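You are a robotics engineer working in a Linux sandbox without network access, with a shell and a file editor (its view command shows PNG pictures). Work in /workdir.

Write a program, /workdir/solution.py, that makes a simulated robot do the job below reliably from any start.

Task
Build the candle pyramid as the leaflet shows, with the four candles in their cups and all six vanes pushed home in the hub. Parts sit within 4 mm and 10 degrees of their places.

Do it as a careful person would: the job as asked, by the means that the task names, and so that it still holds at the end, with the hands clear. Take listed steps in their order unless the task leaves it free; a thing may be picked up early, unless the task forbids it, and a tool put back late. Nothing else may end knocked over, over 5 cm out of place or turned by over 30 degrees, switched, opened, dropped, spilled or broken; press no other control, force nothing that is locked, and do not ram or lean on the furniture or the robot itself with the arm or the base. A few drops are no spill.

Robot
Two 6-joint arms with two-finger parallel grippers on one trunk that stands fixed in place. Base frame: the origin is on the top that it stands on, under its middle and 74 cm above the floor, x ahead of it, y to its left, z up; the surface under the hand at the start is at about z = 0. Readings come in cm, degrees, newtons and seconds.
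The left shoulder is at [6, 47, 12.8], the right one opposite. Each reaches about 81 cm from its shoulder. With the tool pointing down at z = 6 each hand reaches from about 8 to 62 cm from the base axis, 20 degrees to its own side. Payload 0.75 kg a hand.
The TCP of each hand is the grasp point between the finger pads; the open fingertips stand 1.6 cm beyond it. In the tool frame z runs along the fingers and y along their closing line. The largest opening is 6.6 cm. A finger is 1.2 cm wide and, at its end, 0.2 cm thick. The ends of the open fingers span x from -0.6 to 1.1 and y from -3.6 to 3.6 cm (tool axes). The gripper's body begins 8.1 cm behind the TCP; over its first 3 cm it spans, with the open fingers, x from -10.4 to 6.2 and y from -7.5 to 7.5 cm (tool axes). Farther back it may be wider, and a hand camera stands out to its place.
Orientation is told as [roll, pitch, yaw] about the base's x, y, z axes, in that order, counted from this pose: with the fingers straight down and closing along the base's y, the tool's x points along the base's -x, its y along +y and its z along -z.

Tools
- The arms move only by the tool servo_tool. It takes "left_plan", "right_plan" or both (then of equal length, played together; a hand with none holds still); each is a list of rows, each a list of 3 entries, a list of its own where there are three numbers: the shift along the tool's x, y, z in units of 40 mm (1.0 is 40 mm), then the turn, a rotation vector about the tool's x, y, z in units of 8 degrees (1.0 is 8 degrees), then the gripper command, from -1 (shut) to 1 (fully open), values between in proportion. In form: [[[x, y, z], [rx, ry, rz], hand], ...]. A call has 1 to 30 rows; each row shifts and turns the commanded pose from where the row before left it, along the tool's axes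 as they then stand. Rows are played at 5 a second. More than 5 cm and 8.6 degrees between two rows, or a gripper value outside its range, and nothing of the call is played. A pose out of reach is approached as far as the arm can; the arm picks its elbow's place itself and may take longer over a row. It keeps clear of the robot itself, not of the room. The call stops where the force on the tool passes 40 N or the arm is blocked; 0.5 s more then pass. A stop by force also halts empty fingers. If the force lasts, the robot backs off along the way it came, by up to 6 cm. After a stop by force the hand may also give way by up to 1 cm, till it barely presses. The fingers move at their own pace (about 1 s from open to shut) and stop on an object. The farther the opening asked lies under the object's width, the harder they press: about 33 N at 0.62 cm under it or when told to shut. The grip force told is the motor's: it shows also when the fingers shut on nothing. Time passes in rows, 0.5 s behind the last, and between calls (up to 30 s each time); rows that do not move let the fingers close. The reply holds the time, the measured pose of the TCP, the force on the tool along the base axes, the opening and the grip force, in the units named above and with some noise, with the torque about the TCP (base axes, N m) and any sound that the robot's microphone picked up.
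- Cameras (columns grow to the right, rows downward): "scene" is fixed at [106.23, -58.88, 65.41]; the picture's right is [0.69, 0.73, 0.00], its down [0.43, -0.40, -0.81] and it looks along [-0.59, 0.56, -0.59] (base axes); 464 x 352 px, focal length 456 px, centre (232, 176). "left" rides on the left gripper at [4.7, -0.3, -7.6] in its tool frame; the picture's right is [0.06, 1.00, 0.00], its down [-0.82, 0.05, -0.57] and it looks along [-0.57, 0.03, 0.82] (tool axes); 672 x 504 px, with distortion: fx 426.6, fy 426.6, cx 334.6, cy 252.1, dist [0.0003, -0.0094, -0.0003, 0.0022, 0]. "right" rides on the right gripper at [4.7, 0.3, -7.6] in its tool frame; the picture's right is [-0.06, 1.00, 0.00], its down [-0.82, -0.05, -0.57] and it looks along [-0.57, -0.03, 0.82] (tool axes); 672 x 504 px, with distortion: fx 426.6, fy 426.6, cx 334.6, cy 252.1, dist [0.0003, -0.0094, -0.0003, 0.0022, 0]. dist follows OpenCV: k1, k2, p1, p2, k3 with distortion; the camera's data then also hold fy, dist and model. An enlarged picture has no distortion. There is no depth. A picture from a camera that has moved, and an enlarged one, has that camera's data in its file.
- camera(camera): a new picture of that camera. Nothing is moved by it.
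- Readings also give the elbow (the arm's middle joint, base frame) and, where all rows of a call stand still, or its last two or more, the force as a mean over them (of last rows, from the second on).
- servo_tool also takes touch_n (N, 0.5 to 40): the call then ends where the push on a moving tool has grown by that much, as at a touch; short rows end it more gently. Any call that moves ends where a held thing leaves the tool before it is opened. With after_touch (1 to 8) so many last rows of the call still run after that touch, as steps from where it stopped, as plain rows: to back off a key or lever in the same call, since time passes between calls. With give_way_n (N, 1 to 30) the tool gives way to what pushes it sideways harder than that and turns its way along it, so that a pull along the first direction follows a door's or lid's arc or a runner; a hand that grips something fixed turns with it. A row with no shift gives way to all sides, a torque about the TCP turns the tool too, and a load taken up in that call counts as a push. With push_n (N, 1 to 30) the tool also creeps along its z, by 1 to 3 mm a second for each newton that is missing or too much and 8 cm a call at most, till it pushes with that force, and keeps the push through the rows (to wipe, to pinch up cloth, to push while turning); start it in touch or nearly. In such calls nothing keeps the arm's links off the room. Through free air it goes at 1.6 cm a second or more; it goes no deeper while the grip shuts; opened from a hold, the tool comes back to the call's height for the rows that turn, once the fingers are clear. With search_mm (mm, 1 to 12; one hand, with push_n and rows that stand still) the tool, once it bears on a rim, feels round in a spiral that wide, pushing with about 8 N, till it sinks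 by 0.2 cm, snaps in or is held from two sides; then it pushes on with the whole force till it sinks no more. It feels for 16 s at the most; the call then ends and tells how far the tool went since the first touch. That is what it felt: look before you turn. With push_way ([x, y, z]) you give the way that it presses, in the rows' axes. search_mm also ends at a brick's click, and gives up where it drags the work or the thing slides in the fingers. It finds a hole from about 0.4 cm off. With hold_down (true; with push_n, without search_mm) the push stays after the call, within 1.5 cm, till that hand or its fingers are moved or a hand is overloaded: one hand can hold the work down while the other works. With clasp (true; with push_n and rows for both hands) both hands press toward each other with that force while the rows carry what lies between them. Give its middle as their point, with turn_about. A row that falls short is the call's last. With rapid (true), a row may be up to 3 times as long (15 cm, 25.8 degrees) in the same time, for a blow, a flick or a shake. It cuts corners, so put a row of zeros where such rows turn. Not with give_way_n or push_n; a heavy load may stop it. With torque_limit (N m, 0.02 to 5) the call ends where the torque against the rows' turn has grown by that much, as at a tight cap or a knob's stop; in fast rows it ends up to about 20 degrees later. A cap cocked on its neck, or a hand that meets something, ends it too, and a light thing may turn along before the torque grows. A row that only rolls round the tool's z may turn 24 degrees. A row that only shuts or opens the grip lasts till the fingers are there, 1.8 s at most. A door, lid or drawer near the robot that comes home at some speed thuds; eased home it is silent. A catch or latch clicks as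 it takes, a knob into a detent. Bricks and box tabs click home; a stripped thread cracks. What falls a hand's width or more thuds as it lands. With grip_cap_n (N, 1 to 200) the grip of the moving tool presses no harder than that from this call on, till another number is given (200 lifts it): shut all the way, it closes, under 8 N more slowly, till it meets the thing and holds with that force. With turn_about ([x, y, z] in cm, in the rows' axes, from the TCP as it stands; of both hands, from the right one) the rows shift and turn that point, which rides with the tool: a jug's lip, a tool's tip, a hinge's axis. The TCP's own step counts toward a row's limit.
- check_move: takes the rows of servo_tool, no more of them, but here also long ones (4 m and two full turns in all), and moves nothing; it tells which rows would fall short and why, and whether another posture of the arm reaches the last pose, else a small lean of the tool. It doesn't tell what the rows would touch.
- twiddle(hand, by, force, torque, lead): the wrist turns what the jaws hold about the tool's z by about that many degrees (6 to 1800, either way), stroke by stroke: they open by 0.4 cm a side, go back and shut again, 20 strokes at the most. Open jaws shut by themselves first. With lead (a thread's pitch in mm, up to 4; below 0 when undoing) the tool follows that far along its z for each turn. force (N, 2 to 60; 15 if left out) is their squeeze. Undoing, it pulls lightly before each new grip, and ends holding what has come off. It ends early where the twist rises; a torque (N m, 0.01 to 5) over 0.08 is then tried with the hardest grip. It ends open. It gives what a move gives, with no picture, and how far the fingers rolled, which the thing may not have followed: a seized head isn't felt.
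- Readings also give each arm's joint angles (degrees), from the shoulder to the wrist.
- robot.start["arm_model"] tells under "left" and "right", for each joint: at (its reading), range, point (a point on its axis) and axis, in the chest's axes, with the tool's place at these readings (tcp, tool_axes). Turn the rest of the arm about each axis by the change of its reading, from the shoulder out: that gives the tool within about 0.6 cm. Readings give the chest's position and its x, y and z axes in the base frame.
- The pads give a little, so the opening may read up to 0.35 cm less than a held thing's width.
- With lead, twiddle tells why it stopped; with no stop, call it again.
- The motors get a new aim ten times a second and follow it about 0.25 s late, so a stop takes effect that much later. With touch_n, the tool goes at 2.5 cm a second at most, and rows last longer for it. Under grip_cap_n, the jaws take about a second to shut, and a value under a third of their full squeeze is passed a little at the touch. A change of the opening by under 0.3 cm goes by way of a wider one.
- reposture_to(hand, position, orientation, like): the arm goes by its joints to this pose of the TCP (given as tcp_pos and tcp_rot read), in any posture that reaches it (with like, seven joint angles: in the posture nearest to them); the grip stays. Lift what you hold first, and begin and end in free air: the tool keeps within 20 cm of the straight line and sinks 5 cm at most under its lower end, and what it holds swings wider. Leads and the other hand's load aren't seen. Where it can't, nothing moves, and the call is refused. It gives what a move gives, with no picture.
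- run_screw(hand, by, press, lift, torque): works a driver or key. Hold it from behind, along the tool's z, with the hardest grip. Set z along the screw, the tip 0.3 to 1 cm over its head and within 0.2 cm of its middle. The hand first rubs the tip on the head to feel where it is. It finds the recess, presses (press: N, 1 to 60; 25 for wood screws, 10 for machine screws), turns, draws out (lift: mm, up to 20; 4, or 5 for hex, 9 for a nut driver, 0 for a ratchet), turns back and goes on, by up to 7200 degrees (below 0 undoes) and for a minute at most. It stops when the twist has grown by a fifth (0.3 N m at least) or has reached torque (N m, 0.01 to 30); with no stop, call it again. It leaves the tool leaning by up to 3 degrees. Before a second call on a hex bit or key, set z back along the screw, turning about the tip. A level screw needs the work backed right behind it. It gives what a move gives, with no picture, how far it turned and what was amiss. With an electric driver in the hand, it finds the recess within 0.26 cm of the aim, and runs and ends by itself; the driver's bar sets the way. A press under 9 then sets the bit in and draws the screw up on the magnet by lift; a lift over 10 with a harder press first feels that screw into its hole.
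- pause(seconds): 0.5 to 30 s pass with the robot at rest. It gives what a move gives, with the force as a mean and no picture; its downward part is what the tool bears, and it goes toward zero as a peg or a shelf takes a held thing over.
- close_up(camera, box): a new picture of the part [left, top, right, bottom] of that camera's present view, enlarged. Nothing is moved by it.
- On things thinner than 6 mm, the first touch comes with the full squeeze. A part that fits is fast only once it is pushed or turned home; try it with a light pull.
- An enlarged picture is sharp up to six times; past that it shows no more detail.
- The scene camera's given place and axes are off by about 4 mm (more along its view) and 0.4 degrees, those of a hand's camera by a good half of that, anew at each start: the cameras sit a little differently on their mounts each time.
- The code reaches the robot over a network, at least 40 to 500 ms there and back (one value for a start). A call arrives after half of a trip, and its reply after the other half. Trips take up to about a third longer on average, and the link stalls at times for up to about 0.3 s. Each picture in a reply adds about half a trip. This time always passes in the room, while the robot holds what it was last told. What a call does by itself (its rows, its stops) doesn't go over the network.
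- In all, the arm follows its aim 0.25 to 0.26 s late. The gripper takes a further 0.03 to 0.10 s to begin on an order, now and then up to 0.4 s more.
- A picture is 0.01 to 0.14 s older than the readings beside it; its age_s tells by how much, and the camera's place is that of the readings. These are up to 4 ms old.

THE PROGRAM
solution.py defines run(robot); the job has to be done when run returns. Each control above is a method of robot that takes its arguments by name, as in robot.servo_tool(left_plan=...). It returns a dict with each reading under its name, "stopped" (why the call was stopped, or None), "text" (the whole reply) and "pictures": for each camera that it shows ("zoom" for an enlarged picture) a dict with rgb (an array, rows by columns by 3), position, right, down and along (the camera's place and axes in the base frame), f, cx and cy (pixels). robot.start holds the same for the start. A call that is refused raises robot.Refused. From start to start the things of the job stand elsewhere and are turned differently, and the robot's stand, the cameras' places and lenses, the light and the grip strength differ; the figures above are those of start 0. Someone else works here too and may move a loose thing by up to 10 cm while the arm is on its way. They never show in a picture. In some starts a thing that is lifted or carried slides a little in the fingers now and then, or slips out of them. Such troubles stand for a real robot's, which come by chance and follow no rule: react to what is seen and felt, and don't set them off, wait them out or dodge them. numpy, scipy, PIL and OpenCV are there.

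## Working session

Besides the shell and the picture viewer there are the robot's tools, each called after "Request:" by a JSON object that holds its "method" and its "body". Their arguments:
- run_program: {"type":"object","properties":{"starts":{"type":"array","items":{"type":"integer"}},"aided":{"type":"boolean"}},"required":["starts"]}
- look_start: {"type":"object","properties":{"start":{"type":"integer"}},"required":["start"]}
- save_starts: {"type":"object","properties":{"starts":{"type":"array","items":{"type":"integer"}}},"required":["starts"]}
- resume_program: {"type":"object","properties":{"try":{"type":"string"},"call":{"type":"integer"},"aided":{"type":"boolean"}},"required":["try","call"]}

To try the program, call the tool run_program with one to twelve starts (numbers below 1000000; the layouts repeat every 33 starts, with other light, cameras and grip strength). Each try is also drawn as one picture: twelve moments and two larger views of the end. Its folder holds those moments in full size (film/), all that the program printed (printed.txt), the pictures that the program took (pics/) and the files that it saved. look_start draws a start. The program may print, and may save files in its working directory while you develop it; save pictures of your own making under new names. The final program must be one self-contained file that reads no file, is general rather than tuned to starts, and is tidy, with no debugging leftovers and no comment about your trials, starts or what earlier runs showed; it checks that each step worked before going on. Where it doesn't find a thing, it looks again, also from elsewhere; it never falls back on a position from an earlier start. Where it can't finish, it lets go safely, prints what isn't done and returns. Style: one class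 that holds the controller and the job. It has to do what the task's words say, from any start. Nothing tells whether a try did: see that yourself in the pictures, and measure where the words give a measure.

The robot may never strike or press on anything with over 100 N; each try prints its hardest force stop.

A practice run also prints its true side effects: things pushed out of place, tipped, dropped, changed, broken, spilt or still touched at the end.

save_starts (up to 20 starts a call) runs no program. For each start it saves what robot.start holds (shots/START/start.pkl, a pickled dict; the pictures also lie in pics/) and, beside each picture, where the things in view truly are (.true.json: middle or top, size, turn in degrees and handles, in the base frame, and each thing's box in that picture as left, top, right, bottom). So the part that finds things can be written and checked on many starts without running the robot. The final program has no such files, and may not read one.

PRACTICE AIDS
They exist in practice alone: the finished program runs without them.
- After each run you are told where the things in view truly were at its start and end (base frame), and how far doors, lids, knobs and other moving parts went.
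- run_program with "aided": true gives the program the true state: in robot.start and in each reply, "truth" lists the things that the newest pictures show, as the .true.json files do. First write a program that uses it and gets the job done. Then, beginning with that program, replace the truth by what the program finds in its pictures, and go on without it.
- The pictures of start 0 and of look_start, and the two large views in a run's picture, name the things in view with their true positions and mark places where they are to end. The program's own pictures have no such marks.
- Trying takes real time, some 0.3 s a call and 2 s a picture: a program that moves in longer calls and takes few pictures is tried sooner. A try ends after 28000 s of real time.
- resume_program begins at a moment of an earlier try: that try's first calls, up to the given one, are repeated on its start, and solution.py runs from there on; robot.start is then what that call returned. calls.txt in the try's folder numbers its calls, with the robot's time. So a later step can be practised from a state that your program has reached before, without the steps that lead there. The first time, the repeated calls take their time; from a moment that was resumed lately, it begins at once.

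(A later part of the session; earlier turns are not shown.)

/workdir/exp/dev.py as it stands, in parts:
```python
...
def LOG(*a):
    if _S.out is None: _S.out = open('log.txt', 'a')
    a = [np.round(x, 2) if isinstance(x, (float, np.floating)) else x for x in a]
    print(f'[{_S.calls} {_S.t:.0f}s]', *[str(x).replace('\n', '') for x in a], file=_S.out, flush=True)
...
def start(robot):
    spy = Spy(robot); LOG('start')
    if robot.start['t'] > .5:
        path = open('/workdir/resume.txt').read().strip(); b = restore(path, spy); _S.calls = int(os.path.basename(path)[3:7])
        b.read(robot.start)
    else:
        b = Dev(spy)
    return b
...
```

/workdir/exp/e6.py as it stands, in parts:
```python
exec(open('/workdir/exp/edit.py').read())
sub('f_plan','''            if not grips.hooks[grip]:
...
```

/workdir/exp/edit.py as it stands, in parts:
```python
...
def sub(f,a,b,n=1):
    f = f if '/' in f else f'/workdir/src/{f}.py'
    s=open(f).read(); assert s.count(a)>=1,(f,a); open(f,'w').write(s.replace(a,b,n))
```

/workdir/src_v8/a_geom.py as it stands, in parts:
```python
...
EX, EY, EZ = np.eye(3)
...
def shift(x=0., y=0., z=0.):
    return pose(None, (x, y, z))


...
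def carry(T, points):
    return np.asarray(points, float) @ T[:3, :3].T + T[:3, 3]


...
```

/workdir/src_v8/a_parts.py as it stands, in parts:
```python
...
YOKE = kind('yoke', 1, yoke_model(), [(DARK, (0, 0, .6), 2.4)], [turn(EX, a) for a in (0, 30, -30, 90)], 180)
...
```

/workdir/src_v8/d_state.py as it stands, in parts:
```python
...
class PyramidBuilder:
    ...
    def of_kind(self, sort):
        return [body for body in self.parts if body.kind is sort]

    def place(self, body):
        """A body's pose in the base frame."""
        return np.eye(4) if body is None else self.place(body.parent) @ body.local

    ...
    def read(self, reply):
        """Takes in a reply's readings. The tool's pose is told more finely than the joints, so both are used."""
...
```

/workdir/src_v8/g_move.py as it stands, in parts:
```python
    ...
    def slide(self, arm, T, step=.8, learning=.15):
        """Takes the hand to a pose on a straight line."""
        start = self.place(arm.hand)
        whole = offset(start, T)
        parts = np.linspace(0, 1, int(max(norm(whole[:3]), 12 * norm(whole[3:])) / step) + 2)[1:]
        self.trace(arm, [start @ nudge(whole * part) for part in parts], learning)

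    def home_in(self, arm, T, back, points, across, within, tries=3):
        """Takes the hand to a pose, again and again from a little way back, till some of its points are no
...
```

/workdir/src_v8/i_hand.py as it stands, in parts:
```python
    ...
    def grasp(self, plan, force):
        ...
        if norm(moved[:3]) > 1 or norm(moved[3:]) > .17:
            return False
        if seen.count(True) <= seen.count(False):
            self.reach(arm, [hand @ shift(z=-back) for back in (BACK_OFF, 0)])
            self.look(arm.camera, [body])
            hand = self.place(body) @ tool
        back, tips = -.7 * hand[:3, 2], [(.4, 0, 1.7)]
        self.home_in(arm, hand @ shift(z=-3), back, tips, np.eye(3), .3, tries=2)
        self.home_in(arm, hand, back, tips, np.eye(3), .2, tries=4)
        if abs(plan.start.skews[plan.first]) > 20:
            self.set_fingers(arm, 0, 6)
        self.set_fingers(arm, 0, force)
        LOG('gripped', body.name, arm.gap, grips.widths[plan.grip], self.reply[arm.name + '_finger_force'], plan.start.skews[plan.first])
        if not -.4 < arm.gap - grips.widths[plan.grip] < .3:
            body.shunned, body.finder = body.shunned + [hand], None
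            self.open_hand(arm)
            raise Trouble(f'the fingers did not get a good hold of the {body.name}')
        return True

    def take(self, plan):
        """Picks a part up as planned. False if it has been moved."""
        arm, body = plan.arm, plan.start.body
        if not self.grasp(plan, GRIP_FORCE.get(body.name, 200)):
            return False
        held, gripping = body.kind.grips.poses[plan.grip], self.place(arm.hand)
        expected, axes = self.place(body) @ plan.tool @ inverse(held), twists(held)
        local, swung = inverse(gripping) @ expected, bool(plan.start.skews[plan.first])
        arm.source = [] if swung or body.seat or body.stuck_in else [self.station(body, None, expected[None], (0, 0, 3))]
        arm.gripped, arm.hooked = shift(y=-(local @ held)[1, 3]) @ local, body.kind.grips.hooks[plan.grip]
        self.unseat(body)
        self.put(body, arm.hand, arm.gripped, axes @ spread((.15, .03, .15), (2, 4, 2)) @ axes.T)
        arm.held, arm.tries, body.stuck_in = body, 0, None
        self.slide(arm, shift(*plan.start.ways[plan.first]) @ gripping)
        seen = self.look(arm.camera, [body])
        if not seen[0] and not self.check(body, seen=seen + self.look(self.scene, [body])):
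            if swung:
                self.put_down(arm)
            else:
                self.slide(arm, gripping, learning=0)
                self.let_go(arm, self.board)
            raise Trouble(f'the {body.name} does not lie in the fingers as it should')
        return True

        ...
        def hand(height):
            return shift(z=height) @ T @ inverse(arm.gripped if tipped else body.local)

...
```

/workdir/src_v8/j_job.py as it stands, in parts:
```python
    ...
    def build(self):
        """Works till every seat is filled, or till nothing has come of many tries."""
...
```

```bash
cd /workdir; cat src/j_job.py; grep -n "def do_pinch" -A45 exp/run3.py
```

```text
    # ------------------------------------------------------------ the job

    def start_up(self):
        """Finds the parts, and learns from the hands' cameras how far off the arms' readings are."""
        for arm in self.arms:
            self.park(arm)
        self.survey()
        seen = {body: [] for body in self.parts}
        for arm, near in product(self.arms, (False, True)):
            if near:
                self.observe(arm, [], self.middle(self.foot if self.foot.known else self.board)[None], [self.foot])
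            view = self.picture(arm.camera)
            self.track(view, arm.camera, arm.hand)
            known = [body for body in self.parts if body.known]
            result = known and self.try_fit(view, arm.camera, self.board, known)
            LOG('group', result and (round(result.score, 2), round(norm(result.z), 1)))
            if result and result.score > .45:
                self.take_fit(result)
                for body in known:
                    seen[body].append(self.track(view, arm.camera, body))
        for body, verdicts in seen.items():
            if verdicts.count(False) > 1 and True not in verdicts:
                self.lose(body)
        self.find_missing(scene=False)
        if not self.foot.known:
            raise Trouble('the foot is not to be found')
        self.plan_seats()

    def seat(self, sort, local, stages, turns=np.eye(4)[None], tips=((0, 0, 0),), parent=None):
        """A place for a part. Its stages tell how far short of it the part meets each opening, and whose that is."""
        return Record(kind=sort, parent=parent or self.foot, local=local, stages=stages, turns=turns, part=None,
                      tips=np.array(tips, float), way=EX if sort is VANE else EZ)

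    def plan_seats(self):
        """The seats in the leaflet's order."""
        foot, hub, posts = [self.foot], [self.hub], self.of_kind(POST)
        turntable, yoke = self.of_kind(TURNTABLE), self.of_kind(YOKE)

        def far_first(places):
            return sorted(places, key=lambda T: -norm(carry(self.place(self.foot), T[:3, 3]) - self.right.shoulder))

        sockets, cups = [shift(x, 0, 1.72) for x in (-POST_X, POST_X)], [shift(x, y, 1.7) for x, y in CUPS]
        self.seats = [
            self.seat(TURNTABLE, shift(z=1.6), [(1, foot)], spins(10)),
            *[self.seat(POST, T, [(TENON, foot)], spins(10)) for T in far_first(sockets)],
            self.seat(YOKE, shift(z=14.1), [(TENON, posts)], spins(180), [(-POST_X, 0, 0), (POST_X, 0, 0)]),
            self.seat(SHAFT, shift(z=1.6), [(13.7, yoke), (4.4, turntable)], spins(10)),
            *[self.seat(CANDLE, T, [(1.3, foot)], spins(6)) for T in far_first(cups)],
            self.seat(HUB, shift(z=HUB_HEIGHT), [(HUB_BORE, yoke)], spins(10)),
            *[self.seat(VANE, T, [(TENON, hub)], tips=[(-TENON, 0, 0)], parent=self.hub) for T in SOCKETS]]

    def open_seats(self):
        """The seat that is next; of the vanes' seats, any may be."""
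        seats = [seat for seat in self.seats if not seat.part]
        return seats if seats and seats[0].kind is VANE else seats[:1]

    def seated(self):
        return [seat.part for seat in self.seats if seat.part]

    def loose(self, sort):
        return [body for body in self.of_kind(sort) if body.known and not body.seat]

    def source(self, body, extra=(), skewed=False):
        """The station at which a part lies now; one that is in a seat has to leave it the way it came."""
        seat = body.seat or body.stuck_in
        if seat:
            way = self.way_out(seat) * (seat.stages[0][0] + 1.5)
            return self.station(body, body, body.kind.alike, way, without=[seat.parent], extra=extra)
        self.settle(body)
        return self.lying_at(body, body, body.kind.alike, extra, skewed)

    def goal(self, body, seats, without=(), extra=()):
        """The station of some seats. A part had best be turned as the leaflet draws it, the hub as suits the vanes."""
        choices = [(seat, T) for seat in seats for T in seat.turns]
        homes = {seat: self.home(seat) @ shift(.3 * (seat.kind is VANE)) for seat in seats}
        poses = np.array([homes[seat] @ T for seat, T in choices])
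        yaws, costs = np.array([heading(T[:3, 0]) for T in poses]), 0.
        if body.kind in (TURNTABLE, POST):
            off = np.abs(wrap(yaws - heading(self.place(self.foot)[:3, 0]), 90 if body.kind is POST else 180))
            costs = np.minimum(off, 15) / (5 if body.kind is POST else 10)
        elif body.kind is HUB and self.wished is not None:
            costs = np.abs(wrap(yaws - self.wished, 60)) / 8
        ways = [homes[seat][:3, :3] @ seat.way * (seat.stages[0][0] + 1.5) for seat, _ in choices]
        station = self.station(body, None, poses, ways, costs, without, extra)
        station.seats = choices
        return station

    def plan_direct(self, bodies, seats, limit, **options):
        """The best move that brings one of some parts straight to one of some seats."""
        best = None
        for body in sorted(bodies, key=lambda body: (body.failures, abs(self.middle(body)[1]))):
            plan = self.plan_carry(self.source(body), self.goal(body, seats, **options), limit - 1.5 * body.failures)
            if plan:
                best, limit = plan, plan.cost + 1.5 * body.failures - .5
        return best

    def plan_swap(self, bodies, seat):
        """The next move by way of another seat of the kind, which serves as a rest that both hands get at."""
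        for other in self.seats:
            if other.kind is seat.kind is not VANE and other is not seat:
                guests = [other.part] if other.part else []
                first = self.plan_direct(bodies, [other], AWKWARD, without=guests)
                if first and self.plan_carry(first.goal, self.goal(first.start.body, [seat], guests), AWKWARD):
                    return self.plan_direct(guests, [seat], 20.) if guests else first

    def plan_move(self, bodies, seats, **options):
        """The best move toward some seats: straight there, or to a place where a part can be gripped better."""
        plan = self.plan_direct(bodies, seats, AWKWARD + 3 * max(body.relays for body in bodies), **options)
        body = plan.start.body if plan else min(bodies, key=lambda body: body.failures)
        limit = plan.cost + 1.5 * body.failures - DETOUR * (1 + body.relays) if plan else 22.
        goal = self.goal(body, seats, **options)
        plan = (self.plan_relay(self.source(body), self.rests(body), [goal], limit) or plan
                or self.plan_swap(bodies, seats[0]) or self.plan_detour(body, goal)
                or self.plan_direct(bodies, seats, 2 * AWKWARD, **options))
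        if not plan:
            body.failures, self.prepared = body.failures + 1, [sort for sort in self.prepared if sort is not FOOT]
            raise Trouble(f'no hand can bring the {body.name} to its seat')
        LOG('plan', plan.start.body.name, plan.arm.name, plan.cost, 'direct' if plan.goal.seats else 'relay')
        return plan

    def plan_vane(self):
        """The best move of a vane if the hub could be turned at will; notes the heading that its socket should have."""
        seats = [self.seat(VANE, shift(z=HUB_HEIGHT) @ T @ SOCKETS[0], [(TENON, [])]) for T in spins(10)]
        plan = self.plan_move(self.loose(VANE), seats, without=[self.hub, *self.rotor()])
        last = plan if plan.goal.seats else plan.then
        self.wished = heading(last.goal.poses[last.last][:3, 0])
        return plan

    def frame_costs(self, sort, local):
        """The cost of getting at the open seats of a kind once the earlier parts stand, if the foot had this pose."""
        body = min(self.of_kind(sort), key=lambda body: bool(body.seat))
        seats = [seat for seat in self.seats if seat.kind is sort and not seat.part]
        lying_now, self.foot.local = self.foot.local, local
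        goals = [self.goal(body, [seat], extra=self.earlier(sort)) for seat in seats]
        self.foot.local = lying_now
        places = [shift(x, y) @ lying(sort.model, turn(EZ, yaw)) @ T
                  for x, y, yaw in product((-10, 0), (-20, 0, 20), range(0, 180, 30)) for T in sort.alike[:2]]
        anywhere = self.station(body, self.board, np.array(places), (0, 0, 3), without=self.parts)
        plans = [self.plan_carry(anywhere if sort is YOKE else goal, goal, 20.) for goal in goals]
        return max((plan.cost if plan else 20. for plan in plans), default=0.)

    def set_foot(self):
        """Turns the foot a little if the frame would bar the way to a cup, and draws it a little nearer if the
        hands would not get the yoke onto the posts."""
        foot, T = self.foot, self.foot.local
        if self.frame_costs(CANDLE, T) > 7:
            T = min((T @ spin(EZ, angle) for angle in (-8, 8, -14, 14, -20, 20)),
                    key=lambda T: max(self.frame_costs(CANDLE, T), 4) + angle_between(T[:3, 0], foot.local[:3, 0]) / 5)
        others = self.obstacles([foot, self.board, *self.seated(), *self.arms])
        outline = carry(self.place(self.board) @ T, outline_points(FOOT.model))
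        nearer = [T] + [shift(-way) @ T for way in (1.5, 3, 4.5)
                        if self.pulled + way < 4.6 and distances(others, outline - way * EX).min() > .5]
        T = next((T for T in nearer if self.frame_costs(YOKE, T) < 2.2), nearer[-1])
        if T is foot.local or foot.relays >= 3:
            return self.prepared.append(FOOT)
        LOG('foot turn', offset(foot.local, T))
        way, foot.relays = norm(offset(foot.local, T)[:3]), foot.relays + 1
        if self.drag(foot, T, 200):
            self.pulled += way
            self.loosen(foot, self.slack(foot))
            self.check(foot, views=2)

    def earlier(self, sort):
        """The models and poses of the parts that are seated before those of a kind."""
        return [(seat.kind.model, self.home(seat)) for seat in takewhile(lambda seat: seat.kind is not sort, self.seats)]

    def prepare(self, sort):
        """Brings a part within easy reach, if the growing pyramid would bar the way to it."""
        earlier = self.earlier(sort)
        for body in self.loose(sort):
            goal = self.goal(body, [self.seats[len(earlier)]], extra=earlier)
            late = self.plan_carry(self.source(body, earlier), goal, AWKWARD)
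            limit = late.cost - DETOUR * (1 + body.relays) if late else 22.
            plan = self.plan_relay(self.source(body), self.rests(body, earlier), [goal], limit)
            plan = plan if plan or late else self.plan_detour(body, goal, earlier)
            LOG('prepare', sort.name, late and late.cost, plan and (plan.arm.name, round(plan.cost, 1), plan.then.arm.name, round(plan.then.cost, 1)))
            if plan and body.relays < 3 and body.failures < 4:
                return self.carry_out(plan)
        self.prepared.append(sort)

    def carry_out(self, plan):
        """Makes a planned move. False if the part turns out to lie elsewhere."""
        arm, body = plan.arm, plan.start.body
        body.failures += 1
        if not self.take(plan):
            body.failures -= .7
            return False
        if plan.goal.seats:
            self.place_held(arm, plan.goal)
        else:
            self.put_down(arm, [plan.goal])
            body.relays += 1
        body.failures, body.shunned = 0, []
        return True

    def place_held(self, arm, goal):
        """Seats the part in a hand and checks it; puts it down if this grip has not served."""
        body, k = arm.held, self.best_place(arm, goal, arm.held.local)
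        arm.tries += 1
        if k is None or arm.tries > 2:
            return self.put_down(arm)
        seat, turned = goal.seats[k]
        seat.local = seat.local @ turned
        self.insert(arm, seat)
        last = all(other.part for other in self.seats if other.kind is seat.kind)
        self.review(self.seated() if last else [member for member in seat.stages[0][1] if member.seat] + [body])

    def advance(self):
        """Does the next thing that the job needs."""
        seats = self.open_seats()
        sort, bodies = seats[0].kind, self.loose(seats[0].kind)
        for arm in self.arms:
            if arm.held:
                return self.place_held(arm, self.goal(arm.held, seats)) if arm.held.kind is sort else self.put_down(arm)
        if not bodies or not self.foot.known:
            raise Trouble(f'the {sort.name if self.foot.known else FOOT.name} is not to be found')
        for body, seat in product(bodies, seats):
            if self.misfit(body, seat) < 1 and not body.stuck_in:
                seat.part, body.seat = body, seat
                return self.attach(body, seat.parent)
        for early in (FOOT, YOKE, HUB):
            if early not in self.prepared:
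                return self.set_foot() if early is FOOT else self.prepare(early)
        if sort is HUB and self.loose(VANE):
            self.plan_vane()
        return self.next_vane(bodies, seats) if sort is VANE else self.carry_out(self.plan_move(bodies, seats))

    def next_vane(self, bodies, seats):
        """Moves a vane, or first brings an empty socket to where a hand gets at it."""
        plan = self.plan_vane()
        if plan.goal.seats:
            plan = self.plan_direct(bodies, seats, plan.cost + 1.5 * plan.start.body.failures + 2.5)
        angles = sorted((wrap(self.wished - heading(self.home(seat)[:3, 0])) for seat in seats), key=abs)
        angles = [angle for angle in angles[:2] if abs(angle) < abs(angles[0]) + 35]
        if not plan and abs(angles[0]) > 6:
            if not self.rotor():
                return self.unseat(self.hub)
            if self.turn_rotor(angles):
                return
        if norm(self.lean()) > (1.2 if plan else .4) and not self.straightened:
            return self.straighten()
        return self.carry_out(plan or self.plan_move(bodies, seats))

    def build(self):
        """Works till every seat is filled, or till nothing has come of many tries."""
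        most, setbacks, steps, troubled = 0, 0, 0, False
        while setbacks < 8 and steps < 16:
            steps += 1
            try:
                if not self.seats:
                    self.start_up()
                elif troubled:
                    self.census()
                elif self.open_seats():
                    self.advance()
                elif norm(self.lean()) > .22 + .03 * self.straightened and self.straightened < 5:
                    self.straighten()
                else:
                    return
                troubled = False
            except (Trouble, self.robot.Refused, np.linalg.LinAlgError) as trouble:
                LOG('TROUBLE', trouble)
                setbacks, troubled, self.last_trouble = setbacks + 1, True, trouble
            filled = len(self.seated())
            if filled > most:
                most, setbacks, steps, self.straightened = filled, 0, 0, 0
            LOG_STEP(self)

    def finish(self):
        """Frees the hands, takes them clear and tells what is not done."""
        for arm, action in product(self.arms, (self.put_down, self.park)):
            try:
                if arm.held or action == self.park:
                    action(arm)
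            except (Trouble, self.robot.Refused) as trouble:
                print(f'The {arm.name} hand is not clear: {trouble}.')
        undone = [seat.kind.name for seat in self.seats if not seat.part or self.misfit(seat.part, seat) > 1.1]
        if self.hub.seat and norm(self.lean()) > .4:
            undone.append('setting the frame upright')
        if undone or not self.seats:
            print(f'Not done: {", ".join(undone) or "everything"}. Last trouble: {self.last_trouble}.')
        else:
            print('The pyramid is built.')
81:def do_pinch(b, arm, y, pitch, deep, force):
82-    def hand(pitch):
83-        T = b.place(y); c = b.middle(y); u = T[:3, 0] * np.sign(T[:3, 0] @ (arm.shoulder - c)); up = T[:3, 2] * np.sign(T[2, 2])
84-        m = c + 7.3 * u + .6 * up - deep * EZ; az = heading(np.cross(u, EZ) * np.sign(np.cross(u, EZ)[0]))
85-        for pitch in range(pitch, 38, -2):
86-            H = pose(aim(az, pitch), m) @ shift(-.85, 0, -1.72)
87-            q = b.postures(arm, np.array([H, shift(z=3) @ H]))
88-            if np.isfinite(q).all() and q[:, 2].min() > 21 and q[:, 1].max() < 66: return H, pitch
89-    H, pitch = hand(pitch); arm.opening = arm.release = 1.9
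90-    b.reach(arm, [shift(z=3) @ H, H]); b.loosen(y, b.slack(y) / 3)
91-    LOG(pitch, [b.look(c, [y]) for c in (arm.camera, b.scene)]); H, pitch = hand(pitch); p = b.middle(y)
92-    b.home_in(arm, shift(z=deep + .35) @ H, EZ / 2, [(.85, 0, 1.7)], np.diag([1, 1, .3]), .13, tries=4)
93-    b.slide(arm, H, .3, learning=0); LOG('  tip', carry(b.place(arm.hand), (.85, 0, 1.72)) - carry(H, (.85, 0, 1.72)), 'pitch', pitch)
94-    snap(b, p, 'a'); ytruth(b, 'open')
95-    b.set_fingers(arm, 0, force); LOG('  tip', carry(b.place(arm.hand), (.85, 0, 1.72)) - carry(H, (.85, 0, 1.72))); ytruth(b, 'shut')
96-    if arm.gap < .5:
97-        b.open_hand(arm); b.census(); return False
98-    b.slide(arm, shift(z=3) @ b.place(arm.hand)); snap(b, p, 'b'); ytruth(b, 'lifted')
99-    b.slide(arm, shift(-6, 4, 4) @ b.place(arm.hand)); snap(b, p, 'c'); ytruth(b, 'carried'); return True
100-def pinches(b, arm, y, *a):
101-    for _ in range(3):
102-        if do_pinch(b, arm, y, *a): return
103-VARIANT = {24: [(pinches, 52, .6, 200)], 57: [(pinches, 48, .8, 12)], 5: [(pinches, 56, .6, 200)], 30: [(pinches, 52, .6, 12)]}
```

```bash
cd /workdir; cat exp/run1.py; cat build.sh; cat final.sh; cat exp/edit.py; sed -n 1,80p exp/dev.py
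```

```text
SKIP = ()
def run(robot):
    b = start(robot)
    try:
        b.build()
    except Exception:
        LOG('CRASH', ' // '.join(l.strip() for l in traceback.format_exc().split('\n') if '~~' not in l and '^^' not in l)[-900:]); print('CRASH'); return
    b.finish()
#!/bin/bash
# build.sh RUNFILE : dev build
cd /workdir; (echo "import os; os.environ['OPENBLAS_NUM_THREADS']='1'"; cat src/[a-y]_*.py exp/dev.py $1) > solution.py; python3 -m py_compile solution.py && echo built
#!/bin/bash
# final.sh : the tidy build, into $1 (default solution.py)
cd /workdir; out=${1:-solution.py}
cat src/[a-y]_*.py src/z_run.py | grep -v 'LOG(\|LOG_STEP(' > $out; python3 -m py_compile $out && python3 exp/lint.py $out
import re
def sub(f,a,b,n=1):
    f = f if '/' in f else f'/workdir/src/{f}.py'
    s=open(f).read(); assert s.count(a)>=1,(f,a); open(f,'w').write(s.replace(a,b,n))


# ================================================================ DEV HARNESS
import resource, io, pickle, time, os, sys, traceback, re
np.set_printoptions(precision=2, suppress=True, linewidth=220)
NAME={'pyramid foot':'foot','tree turntable':'turntable','turned post':'post','pyramid yoke':'yoke','brass shaft':'shaft','small beeswax candle':'candle','vane hub':'hub','pyramid vane':'vane'}
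_S = Record(calls=0, t=0., out=None, pics=0, truth=None, t0=time.time())
def LOG(*a):
    if _S.out is None: _S.out = open('log.txt', 'a')
    a = [np.round(x, 2) if isinstance(x, (float, np.floating)) else x for x in a]
    print(f'[{_S.calls} {_S.t:.0f}s]', *[str(x).replace('\n', '') for x in a], file=_S.out, flush=True)
def draw(view, placed, slices, scale=1, colors=None):
    im = cv2.resize(view.rgb, None, fx=scale, fy=scale, interpolation=cv2.INTER_CUBIC)
    for k, (m, T) in enumerate(placed):
        e = edge_points(view, m, T, slices, 1500, 4 / scale)
        if e is None: continue
        for u in project(view, carry(T, e.local)):
            u = (u + .5) * scale - .5
            im[min(int(round(u[1])), im.shape[0] - 1), min(int(round(u[0])), im.shape[1] - 1)] = colors[k] if colors else (0, 255, 255)
    return im
class Spy:
    def __init__(s, robot): s.r = robot; s.start = robot.start; s.Refused = robot.Refused
    def __getattr__(s, name):
        def call(**k):
            r = getattr(s.r, name)(**k); _S.calls += 1; _S.t = r.get('t', _S.t)
            if r.get('truth'): _S.truth = r['truth']
            extra = [l for l in r['text'].split('\n') if l.strip() and not re.match(r'(t:|left_|right_|chest|(left|right) joints allow|Picture|picture|hardest press|stops so far)', l)]
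            if name not in ('camera', 'close_up') and (extra or r['stopped']): LOG('TEXT', name, r['stopped'], ' | '.join(extra)[:400])
            return r
        return call
def _globals():
    g = {}
    for k in KINDS:
        g['k' + k.name] = k; g['m' + k.name] = k.model
    return g
class _P(pickle.Pickler):
    def persistent_id(s, o):
        if isinstance(o, Spy): return 'robot'
        if o is Record: return 'Record'
        if isinstance(o, Record):
            for n, v in _globals().items():
                if v is o: return n
def checkpoint(b, tag):
    d = dict(b.__dict__); d['reply'] = None
    with open(f'ck_{_S.calls:04d}_{tag}.pkl', 'wb') as f: _P(f).dump(d)
def restore(path, robot):
    class U(pickle.Unpickler):
        def persistent_load(s, n): return robot if n == 'robot' else Record if n == 'Record' else _globals()[n]
    b = Dev.__new__(Dev); b.__dict__.update(U(open(path, 'rb')).load())
    return b
class Dev(PyramidBuilder):
    def picture(self, camera, points=None):
        self.flush()
        q0 = [a.q for a in self.arms]
        v = super().picture(camera, points)
        for a, q in zip(self.arms, q0):
            if VERBOSE and np.abs(a.q - q).max() > .08: LOG('  crept', a.name, a.q - q)
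        _S.view = v, camera, [], _S.calls
        return v
    def flush(self):
        if getattr(_S, 'view', None) and _S.view[2]:
            v, c, L, n = _S.view; os.makedirs('ov', exist_ok=True)
            eye = inverse(self.place(c))
            if _S.calls == n:
                sl0 = gather_slices([(m, eye @ T) for m, T in self.solids([a for a in self.arms if a.camera is c]) + [(a.hand.model, self.place(a.hand)) for a in self.arms]])
                im = draw(v, [(b.model, self.relative(b, c)) for b, _, _ in L], sl0, 1, [{True: (0, 255, 255), False: (255, 0, 0), None: (255, 255, 0)}[r] for _, r, _ in L])
                cv2.imwrite(f'ov/{n:04d}_{c.name}.jpg', im[..., ::-1], [1, 93])
            LOG('  look', c.name, f'f{v.f:.0f}', ' '.join(t for *_, t in L))
        _S.view = None
    def try_fit(self, *a, **k):
        r = super().try_fit(*a, **k); _S.fits = getattr(_S, 'fits', [])[-3:] + [r]
        return r
    def take_fit(self, r):
        _S.taken = r; super().take_fit(r)
    def track(self, view, camera, body, *a, **k):
        _S.fits = []; ok = super().track(view, camera, body, *a, **k); r = _S.taken if ok else _S.fits[0]
        if getattr(_S, 'view', None) and r is not None:
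            pre = '' if r is _S.fits[0] else f'{_S.fits[0].score:.2f}>' + '>' * (_S.fits.index(r) - 1)
            _S.view[2].append((body, ok, f"{body.name[:4]}{ {True:'+',False:'-',None:'?'}[ok]}{pre}{r.score:.2f}/z{norm(r.z):.1f}/s{r.share:.1f}".replace('0.', '.')))
        return ok
```

```bash
cd /workdir; python3 - <<'E'
exec(open('/workdir/exp/edit.py').read())
sub('i_hand', """        self.home_in(arm, hand, back, tips, np.eye(3), .2, tries=4)
        if abs(plan""", """        if grips.hooks[plan.grip] and abs(self.place(body)[2, 2]) > .97:
            self.dip(arm, hand)
        else:
            self.home_in(arm, hand, back, tips, np.eye(3), .2, tries=4)
        if abs(plan""")
sub('i_hand', """    def take(self, plan):
""", """    def dip(self, arm, hand):
        \"\"\"Lowers a finger's corner into a hole from straight above, as on a slant it would push the part away.\"\"\"
        for _ in range(3):
            self.home_in(arm, shift(z=1.1) @ hand, EZ / 2, [(.85, 0, 1.7)], np.diag((1, 1, .3)), .13, tries=4)
            self.slide(arm, hand, .3, learning=0)
            LOG('  dip', carry(self.place(arm.hand), (.85, 0, 1.7)) - carry(hand, (.85, 0, 1.7)))
            if self.place(arm.hand)[2, 3] < hand[2, 3] + .4:
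                return

    def take(self, plan):
""")
E
cat > exp/run4.py <<'E'
SKIP = ()
class Done(BaseException): pass
_old_step = LOG_STEP
def LOG_STEP(b):
    _old_step(b)
    y = b.of_kind(YOKE)[0]
    if YOKE in b.prepared or y.relays: raise Done()
def run(robot):
    b = start(robot)
    try:
        b.build()
    except Done:
        print('relayed', b.of_kind(YOKE)[0].relays)
    except Exception:
        LOG('CRASH', ' // '.join(l.strip() for l in traceback.format_exc().split('\n') if '~~' not in l and '^^' not in l)[-900:]); print('CRASH'); return
E
grep -n "def LOG_STEP" -A14 exp/dev.py; ./build.sh exp/run4.py
```

```text
102:def LOG_STEP(b):
103-    b.flush(); n = sum(s.part is not None for s in b.seats)
104-    t, b.last_trouble = b.last_trouble, str(b.last_trouble); checkpoint(b, str(n))
105-    LOG('STEP', n, 'cpu', round(time.process_time()), 'real', round(time.time() - _S.t0), 'MB', resource.getrusage(0).ru_maxrss // 1024)
106-def start(robot):
107-    spy = Spy(robot); LOG('start')
108-    if robot.start['t'] > .5:
109-        path = open('/workdir/resume.txt').read().strip(); b = restore(path, spy); _S.calls = int(os.path.basename(path)[3:7])
110-        b.read(robot.start)
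111-    else:
112-        b = Dev(spy)
113-    return b
114-VERBOSE = False
115-SKIP = ()
built
```

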